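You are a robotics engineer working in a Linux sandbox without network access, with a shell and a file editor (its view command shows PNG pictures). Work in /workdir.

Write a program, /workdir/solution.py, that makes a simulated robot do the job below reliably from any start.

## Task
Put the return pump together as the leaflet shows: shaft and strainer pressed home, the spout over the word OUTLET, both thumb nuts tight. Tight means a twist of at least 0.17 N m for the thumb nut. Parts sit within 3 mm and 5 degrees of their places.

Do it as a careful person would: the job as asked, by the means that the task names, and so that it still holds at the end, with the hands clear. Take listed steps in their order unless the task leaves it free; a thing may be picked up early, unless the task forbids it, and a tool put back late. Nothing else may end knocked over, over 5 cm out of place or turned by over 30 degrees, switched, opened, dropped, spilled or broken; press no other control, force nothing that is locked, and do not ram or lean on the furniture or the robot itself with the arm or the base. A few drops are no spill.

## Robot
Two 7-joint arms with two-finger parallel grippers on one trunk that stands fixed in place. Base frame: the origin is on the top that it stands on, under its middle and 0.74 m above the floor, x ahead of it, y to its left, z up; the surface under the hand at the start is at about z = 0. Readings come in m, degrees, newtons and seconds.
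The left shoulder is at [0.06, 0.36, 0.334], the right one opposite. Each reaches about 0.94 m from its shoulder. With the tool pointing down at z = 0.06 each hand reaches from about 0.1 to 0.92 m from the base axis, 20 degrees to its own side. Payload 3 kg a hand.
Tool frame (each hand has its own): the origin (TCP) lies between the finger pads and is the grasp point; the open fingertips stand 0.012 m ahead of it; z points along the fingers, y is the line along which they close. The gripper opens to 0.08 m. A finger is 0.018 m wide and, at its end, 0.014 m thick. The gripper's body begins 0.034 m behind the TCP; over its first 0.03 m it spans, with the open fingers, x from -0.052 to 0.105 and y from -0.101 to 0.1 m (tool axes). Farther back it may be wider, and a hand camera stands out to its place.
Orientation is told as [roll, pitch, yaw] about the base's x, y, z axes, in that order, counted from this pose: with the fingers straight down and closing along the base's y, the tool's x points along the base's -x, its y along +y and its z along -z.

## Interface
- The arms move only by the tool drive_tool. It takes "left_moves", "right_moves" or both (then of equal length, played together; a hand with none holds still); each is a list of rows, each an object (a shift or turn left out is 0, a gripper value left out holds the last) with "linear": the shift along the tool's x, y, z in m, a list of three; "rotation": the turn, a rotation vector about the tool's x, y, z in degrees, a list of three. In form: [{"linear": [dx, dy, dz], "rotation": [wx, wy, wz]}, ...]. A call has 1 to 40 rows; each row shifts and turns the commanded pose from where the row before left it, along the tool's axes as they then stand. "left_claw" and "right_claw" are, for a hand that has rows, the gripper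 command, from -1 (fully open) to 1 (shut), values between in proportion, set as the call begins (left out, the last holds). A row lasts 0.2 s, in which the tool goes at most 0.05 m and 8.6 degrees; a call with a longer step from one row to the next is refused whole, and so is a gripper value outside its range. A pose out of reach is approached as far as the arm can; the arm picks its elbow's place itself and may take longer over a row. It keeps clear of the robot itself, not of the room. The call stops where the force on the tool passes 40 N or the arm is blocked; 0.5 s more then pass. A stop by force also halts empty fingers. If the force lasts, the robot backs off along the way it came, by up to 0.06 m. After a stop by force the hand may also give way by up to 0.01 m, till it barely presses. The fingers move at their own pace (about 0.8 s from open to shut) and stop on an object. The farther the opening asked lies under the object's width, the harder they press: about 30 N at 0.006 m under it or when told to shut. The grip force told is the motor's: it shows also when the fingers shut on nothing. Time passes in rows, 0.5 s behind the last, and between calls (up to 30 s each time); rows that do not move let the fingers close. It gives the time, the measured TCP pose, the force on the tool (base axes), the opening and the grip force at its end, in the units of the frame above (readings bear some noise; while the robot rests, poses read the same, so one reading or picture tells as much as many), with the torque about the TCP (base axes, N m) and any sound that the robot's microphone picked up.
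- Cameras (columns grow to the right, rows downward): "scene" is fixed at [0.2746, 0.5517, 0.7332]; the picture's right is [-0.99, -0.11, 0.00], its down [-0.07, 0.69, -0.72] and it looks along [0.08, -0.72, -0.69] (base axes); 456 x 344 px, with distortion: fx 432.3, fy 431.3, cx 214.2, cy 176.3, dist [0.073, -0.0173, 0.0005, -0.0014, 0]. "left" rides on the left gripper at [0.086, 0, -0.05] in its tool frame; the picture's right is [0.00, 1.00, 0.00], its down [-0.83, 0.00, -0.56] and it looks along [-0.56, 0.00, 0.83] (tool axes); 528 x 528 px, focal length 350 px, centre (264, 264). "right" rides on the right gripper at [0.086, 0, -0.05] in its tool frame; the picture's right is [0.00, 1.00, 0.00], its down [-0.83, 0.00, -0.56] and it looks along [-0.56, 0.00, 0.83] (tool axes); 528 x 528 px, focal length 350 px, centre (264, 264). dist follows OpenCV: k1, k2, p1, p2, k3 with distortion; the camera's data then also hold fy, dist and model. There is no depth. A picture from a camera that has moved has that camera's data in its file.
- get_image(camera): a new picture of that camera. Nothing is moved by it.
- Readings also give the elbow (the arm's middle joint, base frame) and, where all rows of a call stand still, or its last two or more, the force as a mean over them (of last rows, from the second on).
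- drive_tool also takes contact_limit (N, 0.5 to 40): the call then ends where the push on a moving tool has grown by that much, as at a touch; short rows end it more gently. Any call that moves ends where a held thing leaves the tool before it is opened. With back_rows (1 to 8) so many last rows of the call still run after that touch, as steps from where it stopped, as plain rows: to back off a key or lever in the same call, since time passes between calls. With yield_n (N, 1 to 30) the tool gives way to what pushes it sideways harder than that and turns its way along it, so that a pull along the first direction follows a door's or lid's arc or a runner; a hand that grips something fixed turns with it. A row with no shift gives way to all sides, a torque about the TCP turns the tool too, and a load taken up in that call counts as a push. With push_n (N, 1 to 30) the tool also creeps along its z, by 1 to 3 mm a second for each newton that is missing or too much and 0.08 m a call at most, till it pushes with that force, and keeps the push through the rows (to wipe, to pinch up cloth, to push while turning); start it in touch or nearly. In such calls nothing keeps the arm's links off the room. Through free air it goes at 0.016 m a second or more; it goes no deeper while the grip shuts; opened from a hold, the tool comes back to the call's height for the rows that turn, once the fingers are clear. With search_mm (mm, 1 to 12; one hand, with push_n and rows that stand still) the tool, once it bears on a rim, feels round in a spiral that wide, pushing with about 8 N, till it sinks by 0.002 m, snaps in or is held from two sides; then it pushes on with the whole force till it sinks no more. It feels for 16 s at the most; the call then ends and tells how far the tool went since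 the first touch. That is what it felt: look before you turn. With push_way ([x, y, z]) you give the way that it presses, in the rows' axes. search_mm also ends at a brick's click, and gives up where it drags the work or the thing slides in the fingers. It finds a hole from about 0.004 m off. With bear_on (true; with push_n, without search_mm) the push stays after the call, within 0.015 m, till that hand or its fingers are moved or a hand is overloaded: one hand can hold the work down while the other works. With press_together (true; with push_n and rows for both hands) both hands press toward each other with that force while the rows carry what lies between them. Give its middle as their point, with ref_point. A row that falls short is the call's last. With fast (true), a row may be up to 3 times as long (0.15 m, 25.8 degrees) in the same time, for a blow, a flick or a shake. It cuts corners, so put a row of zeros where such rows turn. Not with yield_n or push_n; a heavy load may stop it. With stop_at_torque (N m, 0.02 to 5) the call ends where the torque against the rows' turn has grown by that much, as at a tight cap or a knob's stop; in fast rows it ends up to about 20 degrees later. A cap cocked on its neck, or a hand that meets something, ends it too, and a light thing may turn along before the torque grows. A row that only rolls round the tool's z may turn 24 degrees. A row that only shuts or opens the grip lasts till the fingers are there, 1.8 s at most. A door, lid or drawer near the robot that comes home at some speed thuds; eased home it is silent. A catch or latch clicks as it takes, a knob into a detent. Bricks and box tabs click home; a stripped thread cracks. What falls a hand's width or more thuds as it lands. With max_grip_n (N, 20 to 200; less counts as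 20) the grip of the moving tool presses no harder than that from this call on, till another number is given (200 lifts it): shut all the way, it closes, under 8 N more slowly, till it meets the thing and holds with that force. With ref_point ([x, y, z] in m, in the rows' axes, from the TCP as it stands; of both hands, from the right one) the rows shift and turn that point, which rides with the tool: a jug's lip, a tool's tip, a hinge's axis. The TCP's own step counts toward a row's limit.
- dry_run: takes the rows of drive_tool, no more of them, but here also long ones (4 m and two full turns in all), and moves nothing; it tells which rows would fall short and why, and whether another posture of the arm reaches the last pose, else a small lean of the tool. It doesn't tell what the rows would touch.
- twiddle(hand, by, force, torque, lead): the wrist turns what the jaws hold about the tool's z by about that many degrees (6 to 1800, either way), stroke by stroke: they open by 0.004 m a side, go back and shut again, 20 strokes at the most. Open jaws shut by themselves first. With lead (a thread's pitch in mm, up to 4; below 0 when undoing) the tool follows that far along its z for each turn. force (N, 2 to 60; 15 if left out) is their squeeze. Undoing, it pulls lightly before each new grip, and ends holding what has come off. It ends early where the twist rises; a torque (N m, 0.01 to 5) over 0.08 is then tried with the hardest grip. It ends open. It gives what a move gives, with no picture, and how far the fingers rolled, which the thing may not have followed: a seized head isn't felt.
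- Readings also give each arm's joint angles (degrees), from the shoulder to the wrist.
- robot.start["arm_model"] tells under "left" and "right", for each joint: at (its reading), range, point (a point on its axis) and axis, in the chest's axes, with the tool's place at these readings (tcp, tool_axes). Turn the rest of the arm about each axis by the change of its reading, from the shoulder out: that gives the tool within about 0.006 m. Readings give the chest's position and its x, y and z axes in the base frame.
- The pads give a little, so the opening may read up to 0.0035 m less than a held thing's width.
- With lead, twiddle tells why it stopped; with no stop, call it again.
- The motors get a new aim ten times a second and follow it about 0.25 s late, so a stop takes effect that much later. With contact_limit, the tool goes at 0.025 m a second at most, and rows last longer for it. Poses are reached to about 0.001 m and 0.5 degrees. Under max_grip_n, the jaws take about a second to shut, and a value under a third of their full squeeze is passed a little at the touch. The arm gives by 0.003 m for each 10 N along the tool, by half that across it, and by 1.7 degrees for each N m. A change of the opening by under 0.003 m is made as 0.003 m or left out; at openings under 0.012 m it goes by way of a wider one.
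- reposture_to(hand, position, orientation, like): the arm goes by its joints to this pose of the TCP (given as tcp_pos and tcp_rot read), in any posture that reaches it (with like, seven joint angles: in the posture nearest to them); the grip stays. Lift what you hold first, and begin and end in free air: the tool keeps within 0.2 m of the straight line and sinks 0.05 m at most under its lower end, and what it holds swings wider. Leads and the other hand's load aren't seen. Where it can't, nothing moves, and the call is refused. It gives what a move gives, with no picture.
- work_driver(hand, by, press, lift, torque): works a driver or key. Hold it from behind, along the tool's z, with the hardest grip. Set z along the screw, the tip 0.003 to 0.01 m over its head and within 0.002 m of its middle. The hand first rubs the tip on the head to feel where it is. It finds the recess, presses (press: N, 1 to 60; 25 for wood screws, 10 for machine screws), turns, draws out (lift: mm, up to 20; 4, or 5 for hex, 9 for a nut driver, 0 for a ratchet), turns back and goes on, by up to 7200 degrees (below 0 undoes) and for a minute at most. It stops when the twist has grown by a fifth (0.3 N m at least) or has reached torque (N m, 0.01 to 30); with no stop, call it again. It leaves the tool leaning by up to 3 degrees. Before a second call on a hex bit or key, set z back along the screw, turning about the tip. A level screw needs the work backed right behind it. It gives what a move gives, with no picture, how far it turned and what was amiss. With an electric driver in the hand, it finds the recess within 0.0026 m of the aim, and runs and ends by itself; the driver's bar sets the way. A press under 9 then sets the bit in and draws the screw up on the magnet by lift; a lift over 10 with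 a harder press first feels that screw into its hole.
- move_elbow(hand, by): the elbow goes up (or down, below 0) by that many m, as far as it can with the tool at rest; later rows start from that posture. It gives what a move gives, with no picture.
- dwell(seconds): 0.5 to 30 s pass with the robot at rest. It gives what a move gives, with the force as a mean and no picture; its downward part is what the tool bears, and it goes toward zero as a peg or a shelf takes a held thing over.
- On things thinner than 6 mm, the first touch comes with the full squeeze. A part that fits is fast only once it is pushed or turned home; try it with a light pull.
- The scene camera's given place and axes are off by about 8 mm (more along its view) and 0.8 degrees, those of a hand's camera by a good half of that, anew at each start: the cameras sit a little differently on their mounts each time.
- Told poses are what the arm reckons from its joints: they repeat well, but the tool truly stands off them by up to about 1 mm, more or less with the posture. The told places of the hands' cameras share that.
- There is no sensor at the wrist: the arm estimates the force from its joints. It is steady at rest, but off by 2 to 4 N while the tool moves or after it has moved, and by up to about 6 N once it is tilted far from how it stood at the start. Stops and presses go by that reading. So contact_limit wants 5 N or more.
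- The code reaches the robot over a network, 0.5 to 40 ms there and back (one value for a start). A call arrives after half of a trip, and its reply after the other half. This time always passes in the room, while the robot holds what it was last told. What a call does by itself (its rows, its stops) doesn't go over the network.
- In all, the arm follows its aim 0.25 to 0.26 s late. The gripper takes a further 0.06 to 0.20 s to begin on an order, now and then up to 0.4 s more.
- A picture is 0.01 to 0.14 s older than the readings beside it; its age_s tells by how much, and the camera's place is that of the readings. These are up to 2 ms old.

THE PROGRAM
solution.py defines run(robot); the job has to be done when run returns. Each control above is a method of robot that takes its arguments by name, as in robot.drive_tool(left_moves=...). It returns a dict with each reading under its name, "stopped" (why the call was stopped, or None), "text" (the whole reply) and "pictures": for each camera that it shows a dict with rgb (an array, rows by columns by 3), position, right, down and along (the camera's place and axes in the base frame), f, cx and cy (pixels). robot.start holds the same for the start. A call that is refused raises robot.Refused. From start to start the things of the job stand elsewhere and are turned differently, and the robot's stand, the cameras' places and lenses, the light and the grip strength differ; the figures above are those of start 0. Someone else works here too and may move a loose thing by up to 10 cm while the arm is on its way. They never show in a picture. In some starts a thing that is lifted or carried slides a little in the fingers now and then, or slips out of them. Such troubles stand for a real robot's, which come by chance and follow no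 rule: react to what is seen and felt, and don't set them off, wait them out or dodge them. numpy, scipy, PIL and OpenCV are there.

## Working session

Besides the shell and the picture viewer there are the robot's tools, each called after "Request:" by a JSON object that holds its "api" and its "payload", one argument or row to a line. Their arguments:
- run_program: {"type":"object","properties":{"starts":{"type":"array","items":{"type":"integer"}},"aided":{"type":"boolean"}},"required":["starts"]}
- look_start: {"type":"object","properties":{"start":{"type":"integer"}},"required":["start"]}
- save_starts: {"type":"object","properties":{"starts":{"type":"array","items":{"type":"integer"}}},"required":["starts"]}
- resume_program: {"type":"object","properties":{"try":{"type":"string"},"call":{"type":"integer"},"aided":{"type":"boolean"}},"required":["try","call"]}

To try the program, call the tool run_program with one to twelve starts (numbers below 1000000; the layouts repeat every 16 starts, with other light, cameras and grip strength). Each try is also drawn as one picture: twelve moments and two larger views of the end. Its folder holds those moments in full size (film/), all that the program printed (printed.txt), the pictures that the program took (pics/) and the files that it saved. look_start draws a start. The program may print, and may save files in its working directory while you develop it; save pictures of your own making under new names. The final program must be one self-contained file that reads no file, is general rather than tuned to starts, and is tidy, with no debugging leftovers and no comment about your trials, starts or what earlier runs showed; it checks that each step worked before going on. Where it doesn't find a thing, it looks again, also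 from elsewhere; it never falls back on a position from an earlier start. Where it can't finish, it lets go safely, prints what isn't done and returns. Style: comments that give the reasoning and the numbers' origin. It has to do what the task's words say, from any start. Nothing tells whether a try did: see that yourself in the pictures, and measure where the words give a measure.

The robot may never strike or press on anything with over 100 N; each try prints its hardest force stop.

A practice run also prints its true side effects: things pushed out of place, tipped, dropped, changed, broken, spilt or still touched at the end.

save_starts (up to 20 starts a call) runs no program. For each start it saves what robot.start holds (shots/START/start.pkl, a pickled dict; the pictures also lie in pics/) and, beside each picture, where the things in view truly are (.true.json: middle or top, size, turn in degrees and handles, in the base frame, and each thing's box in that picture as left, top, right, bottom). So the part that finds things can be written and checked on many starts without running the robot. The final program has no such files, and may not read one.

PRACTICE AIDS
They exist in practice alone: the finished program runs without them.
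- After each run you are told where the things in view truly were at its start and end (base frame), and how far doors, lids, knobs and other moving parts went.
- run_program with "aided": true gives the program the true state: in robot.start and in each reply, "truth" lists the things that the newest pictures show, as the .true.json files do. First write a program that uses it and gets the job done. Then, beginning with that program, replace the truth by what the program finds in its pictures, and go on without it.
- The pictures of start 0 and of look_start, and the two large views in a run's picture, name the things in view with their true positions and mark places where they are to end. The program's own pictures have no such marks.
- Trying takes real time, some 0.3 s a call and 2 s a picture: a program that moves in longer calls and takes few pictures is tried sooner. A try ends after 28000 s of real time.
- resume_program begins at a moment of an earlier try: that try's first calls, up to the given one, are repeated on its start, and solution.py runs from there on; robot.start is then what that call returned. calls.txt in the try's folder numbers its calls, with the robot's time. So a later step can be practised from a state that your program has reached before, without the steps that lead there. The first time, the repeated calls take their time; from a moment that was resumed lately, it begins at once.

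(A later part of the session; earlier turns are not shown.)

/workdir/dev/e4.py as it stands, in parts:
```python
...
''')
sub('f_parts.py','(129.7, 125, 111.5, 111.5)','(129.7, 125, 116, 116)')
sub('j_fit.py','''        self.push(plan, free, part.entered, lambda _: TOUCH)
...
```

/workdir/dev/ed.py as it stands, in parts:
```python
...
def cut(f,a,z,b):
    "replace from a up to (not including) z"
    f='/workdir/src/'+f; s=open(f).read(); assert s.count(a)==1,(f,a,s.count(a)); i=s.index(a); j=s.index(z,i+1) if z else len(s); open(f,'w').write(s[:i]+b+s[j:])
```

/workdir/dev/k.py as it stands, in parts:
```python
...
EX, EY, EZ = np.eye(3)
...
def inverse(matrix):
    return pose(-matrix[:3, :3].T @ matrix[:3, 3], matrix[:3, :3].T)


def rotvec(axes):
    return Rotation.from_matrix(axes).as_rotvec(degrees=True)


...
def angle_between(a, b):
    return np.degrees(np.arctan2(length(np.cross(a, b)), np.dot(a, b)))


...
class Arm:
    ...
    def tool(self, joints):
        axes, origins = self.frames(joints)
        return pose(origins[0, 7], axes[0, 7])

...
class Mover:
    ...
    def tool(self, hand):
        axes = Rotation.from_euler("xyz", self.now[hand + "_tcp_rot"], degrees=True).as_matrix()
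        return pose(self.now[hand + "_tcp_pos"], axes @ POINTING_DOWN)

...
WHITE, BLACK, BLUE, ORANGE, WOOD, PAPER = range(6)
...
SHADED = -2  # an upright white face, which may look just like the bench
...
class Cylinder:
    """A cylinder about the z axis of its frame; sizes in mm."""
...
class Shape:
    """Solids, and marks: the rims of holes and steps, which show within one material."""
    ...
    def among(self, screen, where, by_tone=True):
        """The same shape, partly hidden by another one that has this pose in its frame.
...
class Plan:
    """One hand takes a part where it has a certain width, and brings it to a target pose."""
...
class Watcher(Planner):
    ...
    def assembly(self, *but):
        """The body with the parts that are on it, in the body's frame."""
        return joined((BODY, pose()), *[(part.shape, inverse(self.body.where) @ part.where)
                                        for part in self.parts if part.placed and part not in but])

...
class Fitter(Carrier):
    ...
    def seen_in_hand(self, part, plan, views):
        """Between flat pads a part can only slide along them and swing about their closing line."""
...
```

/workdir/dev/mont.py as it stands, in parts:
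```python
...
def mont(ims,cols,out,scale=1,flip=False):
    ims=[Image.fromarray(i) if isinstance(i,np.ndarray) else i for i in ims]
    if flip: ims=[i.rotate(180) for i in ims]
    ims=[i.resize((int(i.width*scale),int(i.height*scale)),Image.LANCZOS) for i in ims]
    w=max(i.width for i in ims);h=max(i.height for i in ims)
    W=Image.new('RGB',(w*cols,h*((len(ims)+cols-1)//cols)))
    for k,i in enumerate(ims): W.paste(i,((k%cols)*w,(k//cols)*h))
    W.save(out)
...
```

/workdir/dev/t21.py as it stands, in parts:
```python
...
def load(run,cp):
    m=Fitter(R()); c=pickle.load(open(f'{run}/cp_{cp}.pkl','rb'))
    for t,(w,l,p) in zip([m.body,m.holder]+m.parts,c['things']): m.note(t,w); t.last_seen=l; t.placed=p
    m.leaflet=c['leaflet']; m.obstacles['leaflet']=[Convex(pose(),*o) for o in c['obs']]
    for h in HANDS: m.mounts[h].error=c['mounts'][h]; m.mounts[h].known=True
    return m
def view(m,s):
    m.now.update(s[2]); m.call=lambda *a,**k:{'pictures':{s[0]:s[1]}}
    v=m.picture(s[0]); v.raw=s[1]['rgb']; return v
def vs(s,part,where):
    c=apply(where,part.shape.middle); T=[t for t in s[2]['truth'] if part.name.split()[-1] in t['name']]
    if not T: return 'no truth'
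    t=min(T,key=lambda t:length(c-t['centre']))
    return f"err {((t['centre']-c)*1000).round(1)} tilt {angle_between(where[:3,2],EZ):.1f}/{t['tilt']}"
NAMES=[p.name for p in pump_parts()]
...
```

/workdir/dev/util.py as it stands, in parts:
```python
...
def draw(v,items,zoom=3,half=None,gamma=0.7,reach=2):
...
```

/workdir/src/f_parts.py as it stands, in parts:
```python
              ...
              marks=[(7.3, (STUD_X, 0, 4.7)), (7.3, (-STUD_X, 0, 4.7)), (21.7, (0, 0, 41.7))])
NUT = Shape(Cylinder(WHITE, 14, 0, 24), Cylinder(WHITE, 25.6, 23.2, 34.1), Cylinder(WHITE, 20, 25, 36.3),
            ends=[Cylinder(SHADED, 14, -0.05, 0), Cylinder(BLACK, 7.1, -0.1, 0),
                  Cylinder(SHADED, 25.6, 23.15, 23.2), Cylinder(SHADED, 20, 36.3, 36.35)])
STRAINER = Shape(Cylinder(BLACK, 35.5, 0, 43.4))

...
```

```bash
cd /workdir && cat src/j_fit.py src/k_screw.py src/z_run.py
```

```text
# ------------------------------------------------------------------ fitting a part to the pump
FIRM = 32.0  # N; push fits take up to 25 N, and the robot stops at 40 N
SIDEWAYS_GIVE = 0.15 * MM  # per N, as the arm itself gives across the tool


class Fitter(Carrier):
    def __init__(self, robot):
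        super().__init__(robot)
        self.pump = None  # the body's pose, as the working hand's camera has it

    def over_seat(self, part, plan, level):
        """The tool pose that has the held part on its seat's axis, with its lower end at a level."""
        spin = self.body.where[:3, :3].T @ plan.target[:3, :3]
        return self.pump @ part.seat(level) @ pose(axes=spin) @ plan.held

    def level(self, plan):
        return (inverse(self.pump) @ self.tool(plan.hand) @ inverse(plan.held))[2, 3]

    def seen_in_hand(self, part, plan, views):
        """Between flat pads a part can only slide along them and swing about their closing line."""
        tool = self.tool(plan.hand)
        shape = part.shape.among(self.assembly(), plan.held @ inverse(tool) @ self.pump, by_tone=False)
        slides = grid((-0.012, -0.012), (0.012, 0.012), MM).reshape(-1, 3)[:, [0, 2, 1]] @ tool[:3, :3].T
        swing_step = np.degrees(1.5 * MM / length(part.shape.corners - plan.held[:3, 3]).max())
        swings = np.arange(-round(22 / swing_step), round(22 / swing_step) + 1) * swing_step
        guesses = [tool @ pose(axes=turn(EY, swing)) @ inverse(plan.held) for swing in swings]
        small = [view.coarse(max(1, int(0.9 * MM / view.pixel_size(tool[:3, 3])))) for view in views]
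        masks = [view.free(within=length(view.eye[:3, 3] - tool[:3, 3]) + 0.02) for view in small]
        scores = np.array([match(shape, guess, small, masks, slides)[0] for guess in guesses])
        # It most likely lies as it was taken, so a change has to show clearly.
        swing, slide = np.unravel_index((scores - 6 * length(slides) - np.abs(swings[:, None]) / 300).argmax(), scores.shape)
        guesses = [tool @ inverse(plan.held), shifted(guesses[swing], slides[slide])]
        spread = [1.5 * MM, 0.5 * MM, 1.5 * MM, 0.7, 2, 0.7]
        if not part.is_round:
            # The cover is held by its round intake, which may also roll between the pads.
            guesses += [guess @ pose(axes=turn(EZ, spin)) for guess in guesses for spin in (-10, -5, 5, 10)]
            spread[3] = spread[5] = 2
        kept, *others = [rated_fit(shape, guess, views, spread, axes=tool[:3, :3]) for guess in guesses]
        moved = max(others, key=lambda pair: pair[1])
        return moved if moved[1] > kept[1] + 0.06 else kept

    def side_view(self, part, plan):
        """A hand's own camera sees a swing about its closing line end on; the other one can see it from the side."""
        where, across = self.tool(plan.hand) @ inverse(plan.held), heading(self.tool(plan.hand)[:3, 1])
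        azimuths = [across + side + skew for side in (0, 180) for skew in (-50, -35, -15, 15, 35, 50)]
        for distance in (0.22, 0.28, 0.35):
            directions = [way for way in itertools.product(azimuths, (15, 30)) if self.in_sight(where[:3, 3], *way)]
            view = self.look(where[:3, 3], distance, directions, [other(plan.hand)])
            if view:
                self.make_way(plan.hand, where[:3, 3])
                body = self.seen_body([view], [apply(where, part.shape.corners)])
                view.told = self.pump @ inverse(body) @ view.told
                return [view]
        return []

    def take_aim(self, part, plan, from_aside):
        """Part and pump are seen in the same pictures, so that the errors of arm and camera drop out."""
        hand = plan.hand
        views = [self.picture(hand)]
        if not self.holds(part, plan):
            raise Trouble("it has left the fingers")
        self.pump = self.seen_body(views, [apply(self.tool(hand) @ inverse(plan.held), part.shape.corners)])
        where, score = self.seen_in_hand(part, plan, views)
        if from_aside or score < PLAIN or part is self.shaft:
            views += self.side_view(part, plan)
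            where, score = self.seen_in_hand(part, plan, views)
        # In one picture alone, a shaft that has swung looks just like one that has slid.
        if score > 0.4 and (part is not self.shaft or len(views) > 1):
            plan.held = inverse(where) @ self.tool(hand)
        if self.hand_room(self.over_seat(part, plan, part.released), self.gap(hand) + 0.006, [part.name]) < -MM:
            plan.troubles += 2
            raise Trouble("it has slid too far in the fingers")

    def feel_down(self, part, plan, level, drift=0.0):
        """Lower a part towards a level, until it touches something."""
        self.line(plan.hand, shifted(self.over_seat(part, plan, level), -drift), step=1.5 * MM, contact_limit=TOUCH, rest=3)

    def enter(self, part, plan, search):
        """Lower a part until it is plainly in; gives the force reading in free air, or None if it stands on a rim."""
        hand = plan.hand
        self.line(hand, self.over_seat(part, plan, self.level(plan)), step=3 * MM, contact_limit=TOUCH)
        self.feel_down(part, plan, part.meets + 4 * MM)
        if self.level(plan) > part.meets + 6 * MM:
            return None
        free = self.force(hand)
        # Friction in its joints keeps the arm up to 1 mm beside the commanded way; that is steered against.
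        drift = (self.tool(hand) - self.commanded(hand))[:3, 3] * (1, 1, 0)
        self.line(hand, shifted(self.commanded(hand), -drift))
        self.feel_down(part, plan, part.entered - 2 * MM * (part is not self.ring), drift)
        if part is self.ring:
            return free if self.level(plan) < part.entered + 3 * MM else None
        # The impeller rubs on the shaft from the start.
        self.push(plan, free, part.entered, lambda _: 26 if part is self.impeller else TOUCH)
        if search and self.level(plan) > part.entered:
            self.drive(hand, [STILL], push_n=8, push_way=(-self.tool(hand)[2, :3]).tolist(), search_mm=3)
        return free if self.level(plan) < part.entered else None

    def push(self, plan, free, level, limit):
        """Push down in short strides, giving way sideways, to a level, a snap or a force that depends on the friction."""
        hand, snaps, friction = plan.hand, self.sounds.count("snap"), 0.0
        for _ in range(60):
            force, left = self.force(hand) - free, self.level(plan) - level
            if left > 6 * MM:
                friction = force[2]
            if left < 0 or force[2] > min(FIRM, limit(friction)):
                return
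            if self.sounds.count("snap") > snaps and limit(friction) >= FIRM:
                return
            sideways = force * (1, 1, 0)
            give = unit(sideways) * np.clip(length(sideways) - 2, 0, 6) * SIDEWAYS_GIVE
            # The arm gives by 1 mm for every 4 to 5 N, so a stride that meets a stop adds that much force.
            stride = np.clip(min(left - 8 * MM, (38 - force[2]) / 5 * MM), MM, 5 * MM)
            self.line(hand, shifted(self.commanded(hand), give - EZ * stride), step=MM, rest=3)

    def press(self, part, plan, free):
        """Bring a part that has entered right home: until it snaps in, or the force rises over its friction."""
        heard = len(self.sounds)
        if part.snaps:
            self.push(plan, free, part.seated - 6 * MM, lambda _: FIRM)
            return "snap" in self.sounds[heard:]
        # The impeller stops just short of the floor of its well: forced against that, it unseats the shaft.
        self.push(plan, free, part.released - 2 * MM * (part is not self.impeller), lambda friction: friction + 5)
        return self.level(plan) < part.released + 2 * MM

    def mount(self, part, plan):
        hand, hover = plan.hand, max(part.meets, COLLAR_TOP * MM) + 12 * MM
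        self.carry(part, plan)
        self.pump = self.body.where
        self.line(hand, self.over_seat(part, plan, hover), step=4 * MM, contact_limit=TOUCH)
        for attempt in range(3):
            self.take_aim(part, plan, from_aside=attempt > 0)
            free = self.enter(part, plan, search=attempt == 2)
            if free is not None and (part is self.ring or self.press(part, plan, free)):
                return self.let_go(part, plan)
            self.glide(hand, shifted(self.tool(hand), EZ * max(0, hover - self.level(plan))), step=3 * MM)
        self.setbacks.append((hand, plan.target @ plan.held))
        raise Trouble("it does not go onto its seat")

    def confirm(self, part, hand, level):
        """See that a part sits at a level on its seat; in doubt, from two more sides."""
        guess = part.seat(level)
        views = [self.picture(hand)]
        for azimuths in (range(0, 180, 30), range(180, 360, 30), None):
            where, score = self.seen_on_pump(part, views, guess, [1.5 * MM, 1.5 * MM, 2 * MM, 2, 2, 2 * (not part.is_round)])
            shift = length(apply(where, part.shape.middle) - apply(guess, part.shape.middle))
            if score > 0.5 and shift < 2.5 * MM and angle_between(where[:3, 2], EZ) < 5:
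                part.placed = True
                return self.note(part, self.body.where @ guess)
            if azimuths:
                view = self.look(apply(self.body.where @ guess, part.shape.corners[-1] * EZ), 0.17,
                                 itertools.product(azimuths, (40, 55)))
                views += [view] if view else []
        self.note(part, None)
        raise Trouble("it does not show on its seat")

    def next_step(self, part):
        """Do whatever brings a part nearer to its seat from where it is now."""
        level = part.released if part in self.nuts else part.seated
        if self.carried and self.carried.is_relay:
            self.set_down(part, self.carried)
        elif self.carried:
            hand = self.carried.hand
            self.mount(part, self.carried)
            self.confirm(part, hand, level)
        elif part.where is None:
            self.find(part)
        elif self.is_started(part):
            self.confirm(part, self.push_home(part), level)
        else:
            plan = self.reach(part)
            if plan:
                self.take(part, plan)

    def push_home(self, part):
        """Press on top of a part that stands on its seat, with the fingertips; gives the hand."""
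        top = part.shape.corners[:, 2].max()
        plans = [Plan(0, hand, grip(top + TIPS[0, 2], 0, spin)) for hand in HANDS for spin in range(0, 360, 45)]
        ways = [[shifted(part.where @ plan.held, EZ * STAND_OFF), self.body.where @ part.seat(part.seated) @ plan.held]
                for plan in plans]
        plan, way = min(zip(plans, ways), key=lambda pair: self.best_posture(pair[0].hand, pair[1])[0])
        hand, plan.target = plan.hand, part.where
        self.go(hand, way)
        if part.snaps or part is self.impeller:
            # On the impeller the fingers leave room for the shaft between them.
            self.glide(hand, way[0], opening=0.0 if part.snaps else 0.012)
            self.pump, level = self.seen_body([self.picture(hand)]), self.level(plan) - STAND_OFF
            self.feel_down(part, plan, level + 5 * MM)
            free = self.force(hand)
            self.feel_down(part, plan, part.seated)
            home = self.press(part, plan, free) or self.level(plan) < part.seated + MM
            self.glide(hand, way[0], step=0.01)
            if not home:
                raise Trouble("it does not go home")
        self.fingers(hand, OPEN)
        return hand

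    def fit_part(self, part):
        troubles, shaken = 0, False
        for _ in range(40):
            try:
                if shaken:
                    self.recover(part)
                shaken = False
                self.next_step(part)
            except Trouble as trouble:
                print(f"{part.name}: {trouble}")
                troubles, shaken = troubles + 1, True
            if part.placed or troubles > 10:
                break
        if not part.placed:
            raise Trouble(f"the {part.name} could not be fitted")


# ------------------------------------------------------------------ the thumb nuts
PITCH = 1.0 * MM  # from how far a nut sinks with each turn
# The fingers close across the line of the studs; rolled further than this they would meet the cover's intake.
SWING = 50
TIGHT = 0.17  # N m, as the task asks
HEAD_OPENING = 0.036


class Screwer(Fitter):
    def reach_nut(self, nut):
        """Bring open fingers down round a nut's head; gives the hand and its pose in the middle of a stroke."""
        options = []
        for hand, spin in itertools.product(HANDS, (0, 180)):
            held = grip(32 * MM, 0, spin)
            rolls = [nut.where @ held @ pose(axes=turn(EZ, roll)) for roll in (-SWING, 0, SWING, 0)]
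            way = [shifted(rolls[-1], EZ * STAND_OFF)] + rolls
            options.append((self.best_posture(hand, way)[0] + 2 * self.misses(hand, way[-1]), hand, held, way))
        _, hand, held, way = min(options, key=lambda option: option[0])
        self.setbacks.append((hand, way[-1]))  # until the work on the nut is done
        self.go(hand, way)
        if not self.in_reach(hand, way[0], way[-1], *way[1:]):
            raise Trouble("the arm cannot roll there")
        self.glide(hand, way[0], opening=HEAD_OPENING)
        tool = self.seen_body([self.picture(hand)]) @ inverse(self.body.where) @ nut.where @ held
        self.line(hand, shifted(tool, EZ * STAND_OFF), tool, step=4 * MM, contact_limit=TOUCH + 3)
        if apart(self.tool(hand), tool)[0] > 3 * MM:
            raise Trouble("the fingers met something beside it")
        return hand, tool

    def leave_nut(self, nut, hand, middle):
        self.glide(hand, middle)
        self.withdraw(hand, [nut.name], rise=STAND_OFF)
        self.setbacks.pop()

    def grip_nut(self, hand, middle):
        """Roll back with open fingers, and shut them for the next stroke."""
        self.glide(hand, middle @ pose(axes=turn(EZ, -SWING)))
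        self.fingers(hand, 0)
        if not 0.02 < self.gap(hand) < 0.027:
            raise Trouble("it is not between the fingers")

    def roll(self, hand, degrees, step, **options):
        count = int(np.ceil(degrees / step))
        return self.drive(hand, [{"linear": [0, 0, 0], "rotation": [0, 0, degrees / count]}] * count, **options)

    def run_down(self, nut):
        """Spin a nut down its stud to just above the cover, which one nut alone would tip on its seal."""
        hand, middle = self.reach_nut(nut)
        level, sinking = (inverse(self.body.where) @ nut.where)[2, 3], PITCH * 2 * SWING / 360
        for _ in range(round((level - nut.seated - 0.6 * MM) / sinking)):
            self.grip_nut(hand, middle)
            # A free nut stays well under this torque, even with the errors of a reading in motion.
            stopped = self.roll(hand, 2 * SWING, 20, stop_at_torque=0.4)["stopped"]
            self.fingers(hand, HEAD_OPENING)
            if not stopped:
                level, middle = level - sinking, shifted(middle, -EZ * sinking)
                self.note(nut, self.body.where @ nut.seat(level))
        self.leave_nut(nut, hand, middle)
        where, score = self.seen_on_pump(nut, [self.picture(hand)], nut.seat(level), [MM, MM, 2 * MM, 2, 2, 0])
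        if score > PLAIN and where[2, 3] > nut.seated + 2.5 * MM:
            self.note(nut, self.body.where @ nut.seat(where[2, 3]))
            raise Trouble("it has not run down its stud")

    def felt_stroke(self, hand):
        """Roll through a stroke in small steps, and give the twist after each."""
        twists = []
        for _ in range(2 * SWING // 10):
            if self.roll(hand, 10, 5)["stopped"]:
                raise Trouble("the fingers met something beside it")
            twists.append(-self.tool(hand)[:3, 2] @ self.now[hand + "_torque"])
        return np.sort(twists)

    def tighten(self, nut):
        """Turn a nut finger tight: until the pads slip round its head, which limits the twist to about 0.4 N m."""
        hand, middle = self.reach_nut(nut)
        self.glide(hand, middle @ pose(axes=turn(EZ, -SWING)))
        idle = np.median(self.felt_stroke(hand))  # what joint friction alone reads in this posture
        hard_strokes = 0
        for _ in range(9):
            self.grip_nut(hand, middle)
            # Single readings scatter by 0.1 N m, so the three highest of a stroke count, and in two strokes.
            hard_strokes += self.felt_stroke(hand)[-3:].mean() - idle > TIGHT + 0.05
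            self.fingers(hand, HEAD_OPENING)
            if hard_strokes == 2:
                self.note(nut, self.body.where @ nut.seat(nut.seated))
                return self.leave_nut(nut, hand, middle)
        raise Trouble("it does not come tight")

    def work_nut(self, work, nut):
        """Try some work on a nut up to three times, letting go in between."""
        for _ in range(3):
            try:
                return work(nut)
            except Trouble as trouble:
                print(f"{nut.name}: {trouble}")
                self.hands_off()
        raise Trouble(f"the {nut.name} could not be tightened")

    def hands_off(self):
        for hand in HANDS:
            if self.tool(hand)[2, 3] < 0.15 and not len(self.load[hand]):
                self.fingers(hand, max(self.gap(hand), HEAD_OPENING))
                self.withdraw(hand, rise=STAND_OFF)


# ------------------------------------------------------------------ the whole job
class Assembler(Screwer):
    def __init__(self, robot):
        super().__init__(robot)
        self.tight = []

    def assemble(self):
        self.look_round()
        for part in (self.shaft, self.impeller, self.ring, self.cover):
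            self.fit_part(part)
        for nut in self.nuts:
            self.fit_part(nut)
            self.work_nut(self.run_down, nut)
        # The cover rocks on its seal, so the nut that was tightened first is tried again after the other.
        for nut in self.nuts[::-1] + self.nuts[1:]:
            self.work_nut(self.tighten, nut)
            self.tight.append(nut)
        self.fit_part(self.strainer)

    def stand_back(self):
        """Put down what is still held, and take both hands away from the work."""
        if self.carried:
            self.put_aside(next(part for part in self.parts if not part.placed))
        for hand in HANDS:
            self.withdraw(hand, rise=0.03)

    def left_undone(self):
        return ([f"{part.name} not fitted" for part in self.parts if not part.placed]
                + [f"{nut.name} not tight" for nut in self.nuts if nut not in self.tight])


def run(robot):
    assembler = Assembler(robot)
    for work in (assembler.assemble, assembler.stand_back):
        try:
            work()
        except Trouble as trouble:
            print(f"Stopped: {trouble}")
    undone = assembler.left_undone()
    print("Not done: " + ", ".join(undone) if undone else "The pump is assembled.")
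```

```bash
cd /workdir && cat dev/dlib.py dev/x5.py dev/d.sh dev/build.sh dev/lg.sh dev/ed.py dev/t21.py dev/t28.py dev/util.py; ls runs | tail -30
```

```text
# ---- dev wrappers
import pickle,time,os,traceback
np.set_printoptions(suppress=True,linewidth=190,precision=4)
def mmv(v): return (np.asarray(v)*1000).round(1)
class Dev:
    n=0; true=(); tag=''
    def log(s,*a):
        with open('log.txt','a') as f: print(s.n,round(s.now['time']),*a,file=f)
    def call(s,control,**a):
        try: r=super().call(control,**a)
        except Trouble as e: s.log('REFUSED',control,str(e)[:150]); raise
        s.n+=1
        if 'truth' in r and control=='get_image': s.true=r['truth']
        if control=='drive_tool':
            h='left' if 'left_moves' in a else 'right'
            if r['stopped'] or 'heard' in r or 'push_n' in a or s.tag: s.log('   ','!' if r['stopped'] or 'heard' in r else '',s.tag,h,mmv(s.tool(h)[:3,3]),'F',s.now.get(h+'_mean force') if h+'_mean force' in r else ('inst',s.now[h+'_force']),'T',s.now[h+'_torque'][2],'gap',s.gap(h),(r['stopped'] or '')[:90],r.get('heard',''),r['text'][-300:].replace('\n','|') if 'push_n' in a else '')
            if 'out of reach' in r['text']: s.log('   ! OOR',s.joints(h),[l[:200] for l in r['text'].split('\n') if 'reach' in l])
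        elif control=='reposture_to' and r['stopped']: s.log('   repost',r['stopped'])
        return r
    def picture(s,hand):
        v=super().picture(hand); s.shots=getattr(s,'shots',[])
        s.shots.append((hand,s.now['pictures'][hand],{k:x for k,x in s.now.items() if k not in('pictures','arm_model','text')},s.n)); return v
    def dump(s): pickle.dump(s.shots,open('shots.pkl','wb')); pickle.dump(getattr(s,'events',[]),open('events.pkl','wb'))
    def event(s,*a): s.events=getattr(s,'events',[])+[(s.n,len(s.shots))+copy.deepcopy(a)]
    def vs(s,part,where):
        c=apply(where,part.shape.middle)
        T=[t for t in s.true if part.name.split()[-1] in t['name']]
        if not T: return f'est {mmv(c)} no truth'
        t=min(T,key=lambda t:length(c-t['centre']))
        return f"est {mmv(c)} tilt {angle_between(where[:3,2],EZ):.1f} | true-est {mmv(t['centre']-c)} tilt {t['tilt']} z {t['foot_top_z']}"
    def choose(s,part,seat):
        p=super().choose(part,seat); s.log('PLAN',part.name,mmv(part.middle),p and (round(p.cost,1),p.hand,'tilt',round(angle_between(p.held[:3,2],-EZ)),'camera up' if (p.target@p.held)[2,0]>0 else 'camera down','w',round(p.width*1000),'relay' if p.is_relay else '',mmv(p.target[:3,3]))); return p
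    def refit(s,part,where,views):
        w,sc=super().refit(part,where,views); s.log('  refit',part.name,round(sc,2),s.vs(part,w),'shot',len(s.shots)-1); s.event('refit',part.name,where,w); return w,sc
    def spot(s,part,views,lo,hi):
        r=super().spot(part,views,lo,hi); s.log('  spot',part.name,r and s.vs(part,part.where)); return r
    def seen_in_hand(s,part,plan,views):
        w,sc=super().seen_in_hand(part,plan,views); prior=s.tool(plan.hand)@inverse(plan.held); R=s.tool(plan.hand)[:3,:3]
        s.log('  inhand',len(views),round(sc,2),s.vs(part,w),'moved(tool)',mmv((w-prior)[:3,3]@R),(rotvec(w[:3,:3]@prior[:3,:3].T)@R).round(1),'pump',mmv((s.pump-s.body.where)[:3,3]),'shot',len(s.shots)-1)
        s.event('inhand',part.name,prior,w,len(views),s.pump); return w,sc
    def take(s,part,plan):
        try: return super().take(part,plan)
        finally: s.log('  TAKE gap',s.gap(plan.hand))
    def fingers(s,hand,opening,**o):
        r=super().fingers(hand,opening,**o)
        if opening==0 and not s.tag: s.log('  shut',hand,s.gap(hand),mmv(s.tool(hand)[:3,3]))
        return r
    def nuts_true(s): return [(t['centre'][2],t['tilt'],t.get('yaw')) for t in s.true if 'nut' in t['name'] or 'cover' in t['name']]
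    def run_down(s,nut):
        s.tag='run'
        try: return super().run_down(nut)
        except Trouble as e: s.log('TROUBLE',nut.name,e); raise
        finally: s.tag=''; s.log('RUNDOWN',nut.name,s.nuts_true()); s.checkpoint(f'{s.parts.index(nut)}d')
    def tighten(s,nut):
        s.tag='run'
        try: return super().tighten(nut)
        except Trouble as e: s.log('TROUBLE',nut.name,e); raise
        finally:
            s.tag=''
            if s.true: s.picture(s.hand_used)
            s.log('TIGHTEN',nut.name,s.nuts_true()); s.checkpoint(f't{len(s.tight)}')
    def felt_stroke(s,hand):
        t=super().felt_stroke(hand); s.hand_used=hand; s.log('  stroke',hand,'med',np.median(t).round(2),'top',t[-3:].round(2)); return t
    def look_round(s):
        super().look_round(); s.checkpoint('look')
    def fit_part(s,part):
        super().fit_part(part); s.checkpoint(str(s.parts.index(part)))
    def seen_on_pump(s,part,views,guess,spread):
        w,sc=super().seen_on_pump(part,views,guess,spread); s.log('  onpump',part.name,len(views),round(sc,2),mmv((w-guess)[:3,3]),s.vs(part,s.body.where@w),'shot',len(s.shots)-1); s.event('onpump',part.name,guess,w); return w,sc
    def enter(s,part,plan,search):
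        s.tag='enter'
        try: r=super().enter(part,plan,search)
        finally: s.tag=''
        s.log('  ENTER',r is not None,'level',mmv(s.level(plan)),'off',mmv((s.tool(plan.hand)-s.over_seat(part,plan,s.level(plan)))[:2,3])); return r
    def press(s,part,plan,free):
        s.tag='press'
        try: r=super().press(part,plan,free)
        finally: s.tag=''
        s.log('  PRESS',r,'level',mmv(s.level(plan))); return r
    def next_step(s,part):
        try: return super().next_step(part)
        except Trouble as e: s.log('TROUBLE',part.name,e,[f.name for f in traceback.extract_tb(e.__traceback__)][2:]); raise
    def recover(s,part):
        try: return super().recover(part)
        except Trouble as e: s.log('TROUBLE(rec)',part.name,e,[f.name for f in traceback.extract_tb(e.__traceback__)][2:]); raise
    def checkpoint(s,name):
        s.log('CHECKPOINT',name,'cpu',round(time.process_time()))
        pickle.dump(dict(things=[(t.where,t.last_seen,getattr(t,'placed',0)) for t in [s.body,s.holder]+s.parts],leaflet=s.leaflet,obs=[(p.normals,p.offsets,p.top) for p in s.obstacles['leaflet']],mounts={h:s.mounts[h].error for h in HANDS}),open(f'cp_{name}.pkl','wb')); s.dump()
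    def restore(s,f):
        c=pickle.load(open(f,'rb')); s.shots=[]
        for t,(w,l,p) in zip([s.body,s.holder]+s.parts,c['things']): s.note(t,w); t.last_seen=l; t.placed=p
        s.leaflet=c['leaflet']; s.obstacles['leaflet']=[Convex(pose(),*o) for o in c['obs']]
        for h in HANDS: s.mounts[h].error=c['mounts'][h]; s.mounts[h].known=True
class Resumed:
    def __init__(s,robot): s.r=robot; s.start={**pickle.load(open('/workdir/shots/0/start.pkl','rb')),**robot.start}
    def __getattr__(s,k): return getattr(s.r,k)
class D(Dev,Assembler): pass
def run(robot):
    m=D(robot)
    for work in (m.assemble,m.stand_back):
        try: work()
        except Exception as e: m.log(traceback.format_exc()); print('FAILED',repr(e))
    m.log('END',m.left_undone(),'cpu',round(time.process_time())); print(m.left_undone() or 'done'); m.dump()
cd /workdir; cat src/[a-y]_*.py > dev/k.py; cat src/*.py dev/dlib.py dev/$1.py > solution.py; python -c "import solution"
cd /workdir; cat src/[a-y]_*.py > dev/k.py; cat src/*.py > solution.py
# compact log: lg.sh RUN [from-regex] [n] [width]
grep -v -E "^[0-9]+ [0-9]+ +(run|press|enter) |^ +(File|[~^]|self\.|m\.|return|raise|for )" runs/$1/log.txt | sed -e 's/np.float64//; s/array//; s/  */ /g; s/first thumb nut/nut1/; s/second thumb nut/nut2/; s/ tilt/ t/g; s/true-est/err/' | awk -v p="${2:-CHECKPOINT look}" '$0~p{f=1} f' | head -${3:-200} | cut -c1-${4:-170}
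def sub(f,a,b):
    f='/workdir/src/'+f; s=open(f).read(); assert s.count(a)==1,(f,a,s.count(a)); open(f,'w').write(s.replace(a,b))
def cut(f,a,z,b):
    "replace from a up to (not including) z"
    f='/workdir/src/'+f; s=open(f).read(); assert s.count(a)==1,(f,a,s.count(a)); i=s.index(a); j=s.index(z,i+1) if z else len(s); open(f,'w').write(s[:i]+b+s[j:])
from util import *
import sys
class R:
    start=ST; Refused=Exception
def load(run,cp):
    m=Fitter(R()); c=pickle.load(open(f'{run}/cp_{cp}.pkl','rb'))
    for t,(w,l,p) in zip([m.body,m.holder]+m.parts,c['things']): m.note(t,w); t.last_seen=l; t.placed=p
    m.leaflet=c['leaflet']; m.obstacles['leaflet']=[Convex(pose(),*o) for o in c['obs']]
    for h in HANDS: m.mounts[h].error=c['mounts'][h]; m.mounts[h].known=True
    return m
def view(m,s):
    m.now.update(s[2]); m.call=lambda *a,**k:{'pictures':{s[0]:s[1]}}
    v=m.picture(s[0]); v.raw=s[1]['rgb']; return v
def vs(s,part,where):
    c=apply(where,part.shape.middle); T=[t for t in s[2]['truth'] if part.name.split()[-1] in t['name']]
    if not T: return 'no truth'
    t=min(T,key=lambda t:length(c-t['centre']))
    return f"err {((t['centre']-c)*1000).round(1)} tilt {angle_between(where[:3,2],EZ):.1f}/{t['tilt']}"
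NAMES=[p.name for p in pump_parts()]
if __name__=='__main__':
  ims=[]
  for run in sys.argv[1:]:
    S=pickle.load(open(run+'/shots.pkl','rb')); E=pickle.load(open(run+'/events.pkl','rb'))
    for e in E:
        if e[2]!='inhand': continue
        n,ns,_,name,prior,w,nv,pump=e[:8]; k=NAMES.index(name)
        m=load(run,'look' if k==0 else str(k-1)); part=m.parts[k]; m.pump=pump
        views=[view(m,s) for s in S[ns-nv:ns]]; hand=S[ns-nv][0]
        if nv>1:
            body=m.seen_body(views[1:],[apply(prior,part.shape.corners)]); views[1].told=pump@inverse(body)@views[1].told
        plan=Plan(0,hand,inverse(prior)@m.tool(hand))
        out=f'{run[-6:]} {ns} {name[:12]} prior {vs(S[ns-1],part,prior)}'
        for c in range(1,nv+1):
            t=time.time(); w,sc=m.seen_in_hand(part,plan,views[:c]); out+=f' | {sc:.2f} {vs(S[ns-1],part,w)}'
        print(out,f'{time.time()-t:.1f}s')
        sh=part.shape.among(m.assembly(),inverse(w)@pump,False)
        ims+=[draw(v,[(sh,w)],300) for v in views]
  mont(ims[:24],6,'../pics/m.png')
from t21 import *
from multiprocessing import Pool
import k
def one(run):
    S=pickle.load(open(run+'/shots.pkl','rb')); E=pickle.load(open(run+'/events.pkl','rb')); out=[]; lastn=-99; lastname=None
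    for e in E:
        if e[2]=='refit': lastname=None
        if e[2]!='inhand' or e[6]>1 or e[3]==lastname or e[3] in('shaft','seal ring'): continue
        n,ns,_,name,prior,w,nv,pump=e[:8]; lastname=name; kk=NAMES.index(name)
        m=load(run,str(kk-1)); part=m.parts[kk]; m.pump=pump; views=[view(m,S[ns-1])]; hand=S[ns-1][0]
        plan=Plan(0,hand,inverse(prior)@m.tool(hand)); w,sc=m.seen_in_hand(part,plan,views)
        T=[t for t in S[ns-1][2]['truth'] if name.split()[-1] in t['name']]
        if not T: continue
        R=m.tool(hand)[:3,:3]@turn(EY,-34.3); er=[]
        for x in (prior,w):
            c=apply(x,part.shape.middle); t=min(T,key=lambda t:length(c-t['centre'])); er.append((t['centre']-c)@R*1000)
        if length(er[0])<20: out.append((run[-9:],name[:6],sc,*er))
    return out
if __name__=='__main__':
    res=sum(Pool(8).map(one,sorted(glob.glob('../runs/043_*'))+sorted(glob.glob('../runs/038_*'))),[])
    for name in ('impell','cover','first ','second','strain'):
        a=np.array([r[3] for r in res if r[1]==name]); b=np.array([r[4] for r in res if r[1]==name])
        print(name,len(a),'prior mean',a.mean(0).round(1),'sd',a.std(0).round(1),'fit mean',b.mean(0).round(1),'sd',b.std(0).round(1))
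    for r in res:
        if length(r[3])>2 or length(r[4])>1.8: print(r[0],r[1],round(r[2],2),r[3].round(1),r[4].round(1))
import sys,pickle,json,glob,time
from k import *
from mont import mont
np.set_printoptions(suppress=True,linewidth=170)
ST=pickle.load(open('/workdir/shots/0/start.pkl','rb'))
ARMS={h:Arm(h,ST) for h in HANDS}
SPH=unit(np.array([n for n in itertools.product((-1,0,1),repeat=3) if any(n)],float))
def mkview(s,mounts):
    h,p,now=s[:3]
    T=pose(now[h+'_tcp_pos'],Rotation.from_euler('xyz',now[h+'_tcp_rot'],degrees=True).as_matrix()@POINTING_DOWN)
    balls=[c+1.05*r*SPH for a in HANDS for c,r,l in zip(ARMS[a].balls(np.array(now[a+'_joint angles']))[0],BALL_RADIUS,BALL_LINK) if a!=h or l<=3]
    v=View(p,mounts[h],T,now[h+'_finger_gap'],balls); v.raw=p['rgb']; v.hand=h; return v
def draw(v,items,zoom=3,half=None,gamma=0.7,reach=2):
    c=v.project(apply(items[0][1],items[0][0].middle)); pts=v.project(apply(items[0][1],items[0][0].corners))
    half=half or int(abs(pts-c).max())+8; zoom=zoom if zoom<20 else zoom/(2*half)
    M=np.array([[zoom,0,(half-c[0])*zoom],[0,zoom,(half-c[1])*zoom]]); n=int(2*half*zoom)
    im=cv2.warpAffine((255*(v.raw/255.)**gamma).astype(np.uint8),M,(n,n),flags=cv2.INTER_CUBIC)
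    for sh,T in items:
        P,px,N,t=v.outline(sh,T,3.0)
        if not len(P): continue
        o,w=v.edges_near(px,N,t,reach)
        for p,a,b in zip(px@M[:,:2].T+M[:,2],o,w):
            cv2.circle(im,(int(p[0]*16),int(p[1]*16)),14,(0,255,0) if b>0.12 and abs(a)<0.7 else (255,0,0),-1,cv2.LINE_AA,4)
    return im
def plane(v,o,ex,ey,xr,yr,ppm=6,gamma=0.55,grid=10):
    import vz
    class C: pass
    c=C(); c.proj=v.project; c.rgb=v.raw
    return vz.plane(c,o,ex,ey,xr,yr,ppm,gamma,grid)
def cost(sh,T,views,blockers=()):
    tot=n=0
    for v in views:
        if not hasattr(v,'m'): v.m=v.free(blockers,0.3)
        P,px,N,t=v.outline(sh,T,2.5); s=v.sample(v.m,px)>0.99
        if s.sum()<5: continue
        o,w=v.edges_near(px[s],N[s],t[s],2); tot+=(w*np.exp(-0.5*(o/0.6)**2)).sum(); n+=len(w)
    return -tot/n
def tune(make,p,T,views,spread,rounds=3,mount=None,step=0.35):
    p=dict(p)
    for r in range(rounds):
        for v in views:
            if not hasattr(v,'told0'): v.told0=v.told.copy()
            v.told=v.told0.copy()
        T,s=fit(make(p),T,views,spread,mount=mount)
        for v in views:
            U,_=fit(make(p),T,[v],[.0006]*3+[0,0,0],reaches=(3,2,2)); v.told=shifted(v.told,(T-U)[:3,3])
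        for k in p:
            d=np.array([-2,-1,0,1,2])*step; c=[cost(make({**p,k:p[k]+x}),T,views) for x in d]
            a=np.polyfit(d,c,2); p[k]=round(float(p[k]+(np.clip(-a[1]/2/a[0],d[0],d[-1]) if a[0]>0 else d[np.argmin(c)])),2)
        print(round(s,3),round(cost(make(p),T,views),3),p,(T[:3,3]*1000).round(2),rotvec(T[:3,:3]).round(2))
    return p,T
035_start1
035_start2
035_start3
035_start4
035_start5
035_start6
035_start7
036_start2
037_start1
037_start3
037_start5
037_start7
038_start1
038_start13
038_start3
038_start5
038_start7
038_start9
039_start0
040_start1
041_start1
042_start1
043_start0
043_start10
043_start11
043_start12
043_start14
043_start2
043_start4
043_start8
```

```bash
cd /workdir/dev && cat t30.py | head -40; python - <<'E'
from ed import *
cut('f_parts.py','NUT = Shape(','STRAINER = Shape','''NUT = Shape(Cylinder(WHITE, 13.8, 0, 25), Cylinder(WHITE, 24.85, 24, 34.75), Cylinder(WHITE, 21.8, 25, 36.25),
            marks=[(21.8, (0, 0, 36.25))],
            ends=[Cylinder(SHADED, 13.8, -0.05, 0), Cylinder(BLACK, 7.1, -0.1, 0),
                  Cylinder(SHADED, 24.85, 23.95, 24), Cylinder(SHADED, 21.8, 36.25, 36.3)])
''')
E
sh d.sh x5; time python t28.py
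```

```text
from t21 import *
data=[]
for run in sorted(glob.glob('../runs/043_*'))+sorted(glob.glob('../runs/038_*')):
    S=pickle.load(open(run+'/shots.pkl','rb')); E=pickle.load(open(run+'/events.pkl','rb')); lastname=None
    for e in E:
        if e[2]=='refit': lastname=None
        if e[2]!='inhand' or e[6]>1 or e[3]==lastname or 'nut' not in e[3]: continue
        n,ns,_,name,prior,w0,nv,pump=e[:8]; lastname=name; kk=NAMES.index(name)
        m=load(run,str(kk-1)); v=view(m,S[ns-1]); c=apply(prior,NUT.middle)
        T=[t for t in S[ns-1][2]['truth'] if 'nut' in t['name']]; t=min(T,key=lambda t:length(c-t['centre']))
        if length(c-t['centre'])>2.2*MM: continue
        data.append((v,shifted(prior,(t['centre']-c)*0.6)))
print(len(data))
def make(p): 
    s=Shape(Cylinder(WHITE,p['sh'],0,25),Cylinder(WHITE,p['hd'],p['z0'],p['z1']),Cylinder(WHITE,p['top'],25,p['z2']),marks=[(p['top'],(0,0,p['z2']))]); s.by_tone=False; return s
p=dict(sh=13.5,hd=24.8,z0=23.6,z1=34.1,top=22.1,z2=36.3)
for r in range(3):
    P=[fit(make(p),T,[v],[.0008,.0008,.0003,.5,.5,.5],reaches=(4,3,2),axes=v.eye[:3,:3])[0] for v,T in data]
    for k in p:
        d=np.array([-2,-1,0,1,2])*0.2; c=[np.mean([cost(make({**p,k:p[k]+x}),T,[v]) for (v,_),T in zip(data,P)]) for x in d]
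        a=np.polyfit(d,c,2); p[k]=round(float(p[k]+(np.clip(-a[1]/2/a[0],d[0],d[-1]) if a[0]>0 else d[np.argmin(c)])),2)
    print(p,round(min(c),3))
mont([draw(v,[(make(p),T)],240,half=95) for (v,_),T in zip(data,P)][:10],5,'../pics/m.png')
impell 13 prior mean [ 0.6 -0.  -0.3] sd [0.9 0.5 1. ] fit mean [0.6 0.  0.2] sd [0.6 0.7 0.7]
cover 11 prior mean [ 0.1 -0.2  0.1] sd [0.9 0.4 0.8] fit mean [-0.1  0.1  0.1] sd [0.6 0.6 0.7]
first  10 prior mean [ 0.2 -0.1  1.1] sd [1.9 0.5 1.5] fit mean [-0.9 -0.  -0.9] sd [1.1 0.6 2. ]
second 9 prior mean [0.2 0.1 0.7] sd [0.7 0.3 0.2] fit mean [-0.3  0.   0.3] sd [0.5 0.3 0.5]
strain 7 prior mean [ 0.3 -0.  -0.1] sd [0.7 0.4 0.9] fit mean [-0.1 -0.  -0.9] sd [0.3 0.3 0.4]
43_start0 first  0.68 [ 0.6 -0.2  1.8] [-1.6 -0.2 -4.5]
3_start12 impell 0.73 [ 1.4  0.2 -2.1] [ 0.7  0.9 -0.7]
43_start2 cover 0.72 [ 1.5 -0.1  1.4] [-0.3  1.3  0.6]
43_start2 cover 0.82 [-0.9 -1.2  0.9] [1.  1.  1.2]
43_start2 first  0.47 [ 5.1 -0.1  4.7] [-0.  -0.1 -4.6]
43_start4 first  0.67 [-2.5 -1.1  1.8] [-2.1 -0.1  1.5]
8_start13 impell 0.66 [ 1.9  0.6 -1.4] [1.3 1.3 0.7]
38_start3 impell 0.74 [ 2.1  0.3 -0.6] [ 1.  -0.1  0.5]
38_start5 first  0.7 [-0.2  0.2  1.8] [-3.1  0.9 -0.6]
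38_start9 impell 0.79 [ 1.1 -1.4  0.3] [ 1.2 -1.1  0.8]
real	0m19.605s
user	0m37.667s
sys	0m0.823s
```

```bash
cd /workdir/dev && cat > t31.py <<'E'
from t21 import *
ims=[]
for run in ['043_start0','043_start2','043_start4','038_start5']:
    run='../runs/'+run
    S=pickle.load(open(run+'/shots.pkl','rb')); E=pickle.load(open(run+'/events.pkl','rb')); lastname=None
    for e in E:
        if e[2]=='refit': lastname=None
        if e[2]!='inhand' or e[6]>1 or e[3]==lastname or 'first' not in e[3]: continue
        n,ns,_,name,prior,w0,nv,pump=e[:8]; lastname=name; kk=NAMES.index(name)
        m=load(run,str(kk-1)); part=m.parts[kk]; m.pump=pump; v=view(m,S[ns-1]); hand=S[ns-1][0]
        plan=Plan(0,hand,inverse(prior)@m.tool(hand)); w,sc=m.seen_in_hand(part,plan,[v])
        R=m.tool(hand)[:3,:3]
        print(run,ns,round(sc,2),'prior',vs(S[ns-1],part,prior),'fit',vs(S[ns-1],part,w),'moved',((w-prior)[:3,3]@R*1000).round(1),(rotvec(w[:3,:3]@prior[:3,:3].T)@R).round(1),'tilt grip',angle_between(plan.held[:3,2],-EZ).round(), (plan.target is None), R[2,0].round(2))
        for x in (prior,w):
            sh=part.shape.among(m.assembly(),inverse(x)@pump,False); ims.append(draw(v,[(sh,x)],360,half=90))
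mont(ims[:12],4,'../pics/m.png')
E
python t31.py
```

```text
../runs/043_start0 41 0.68 prior err [ 0.2 -1.3 -1.3] tilt 0.2/2 fit err [0.2 3.4 3.4] tilt 10.3/2 moved [0.1 0.  9.1] [ 0.  10.1  0. ] tilt grip 60.0 True 0.87
../runs/043_start2 67 0.47 prior err [ 0.1  2.1 -6.6] tilt 0.2/1 fit err [ 0.1 -4.1  2. ] tilt 19.1/1 moved [3.5 0.  6.8] [ 0.  18.9 -0. ] tilt grip 30.0 True -0.5
../runs/043_start4 61 0.67 prior err [-2.  -1.4  2.1] tilt 0.1/6 fit err [-1.1 -1.6  1.8] tilt 1.1/6 moved [-0.7 -1.   0.3] [ 0.2 -1.  -0.2] tilt grip 45.0 True -0.71
../runs/038_start5 134 0.7 prior err [-0.2 -0.6 -1.7] tilt 0.2/2 fit err [-0.9  3.1 -0.8] tilt 8.1/2 moved [ 2.5 -0.6  5.8] [-0.2  8.  -0.3] tilt grip 60.0 True 0.87
```

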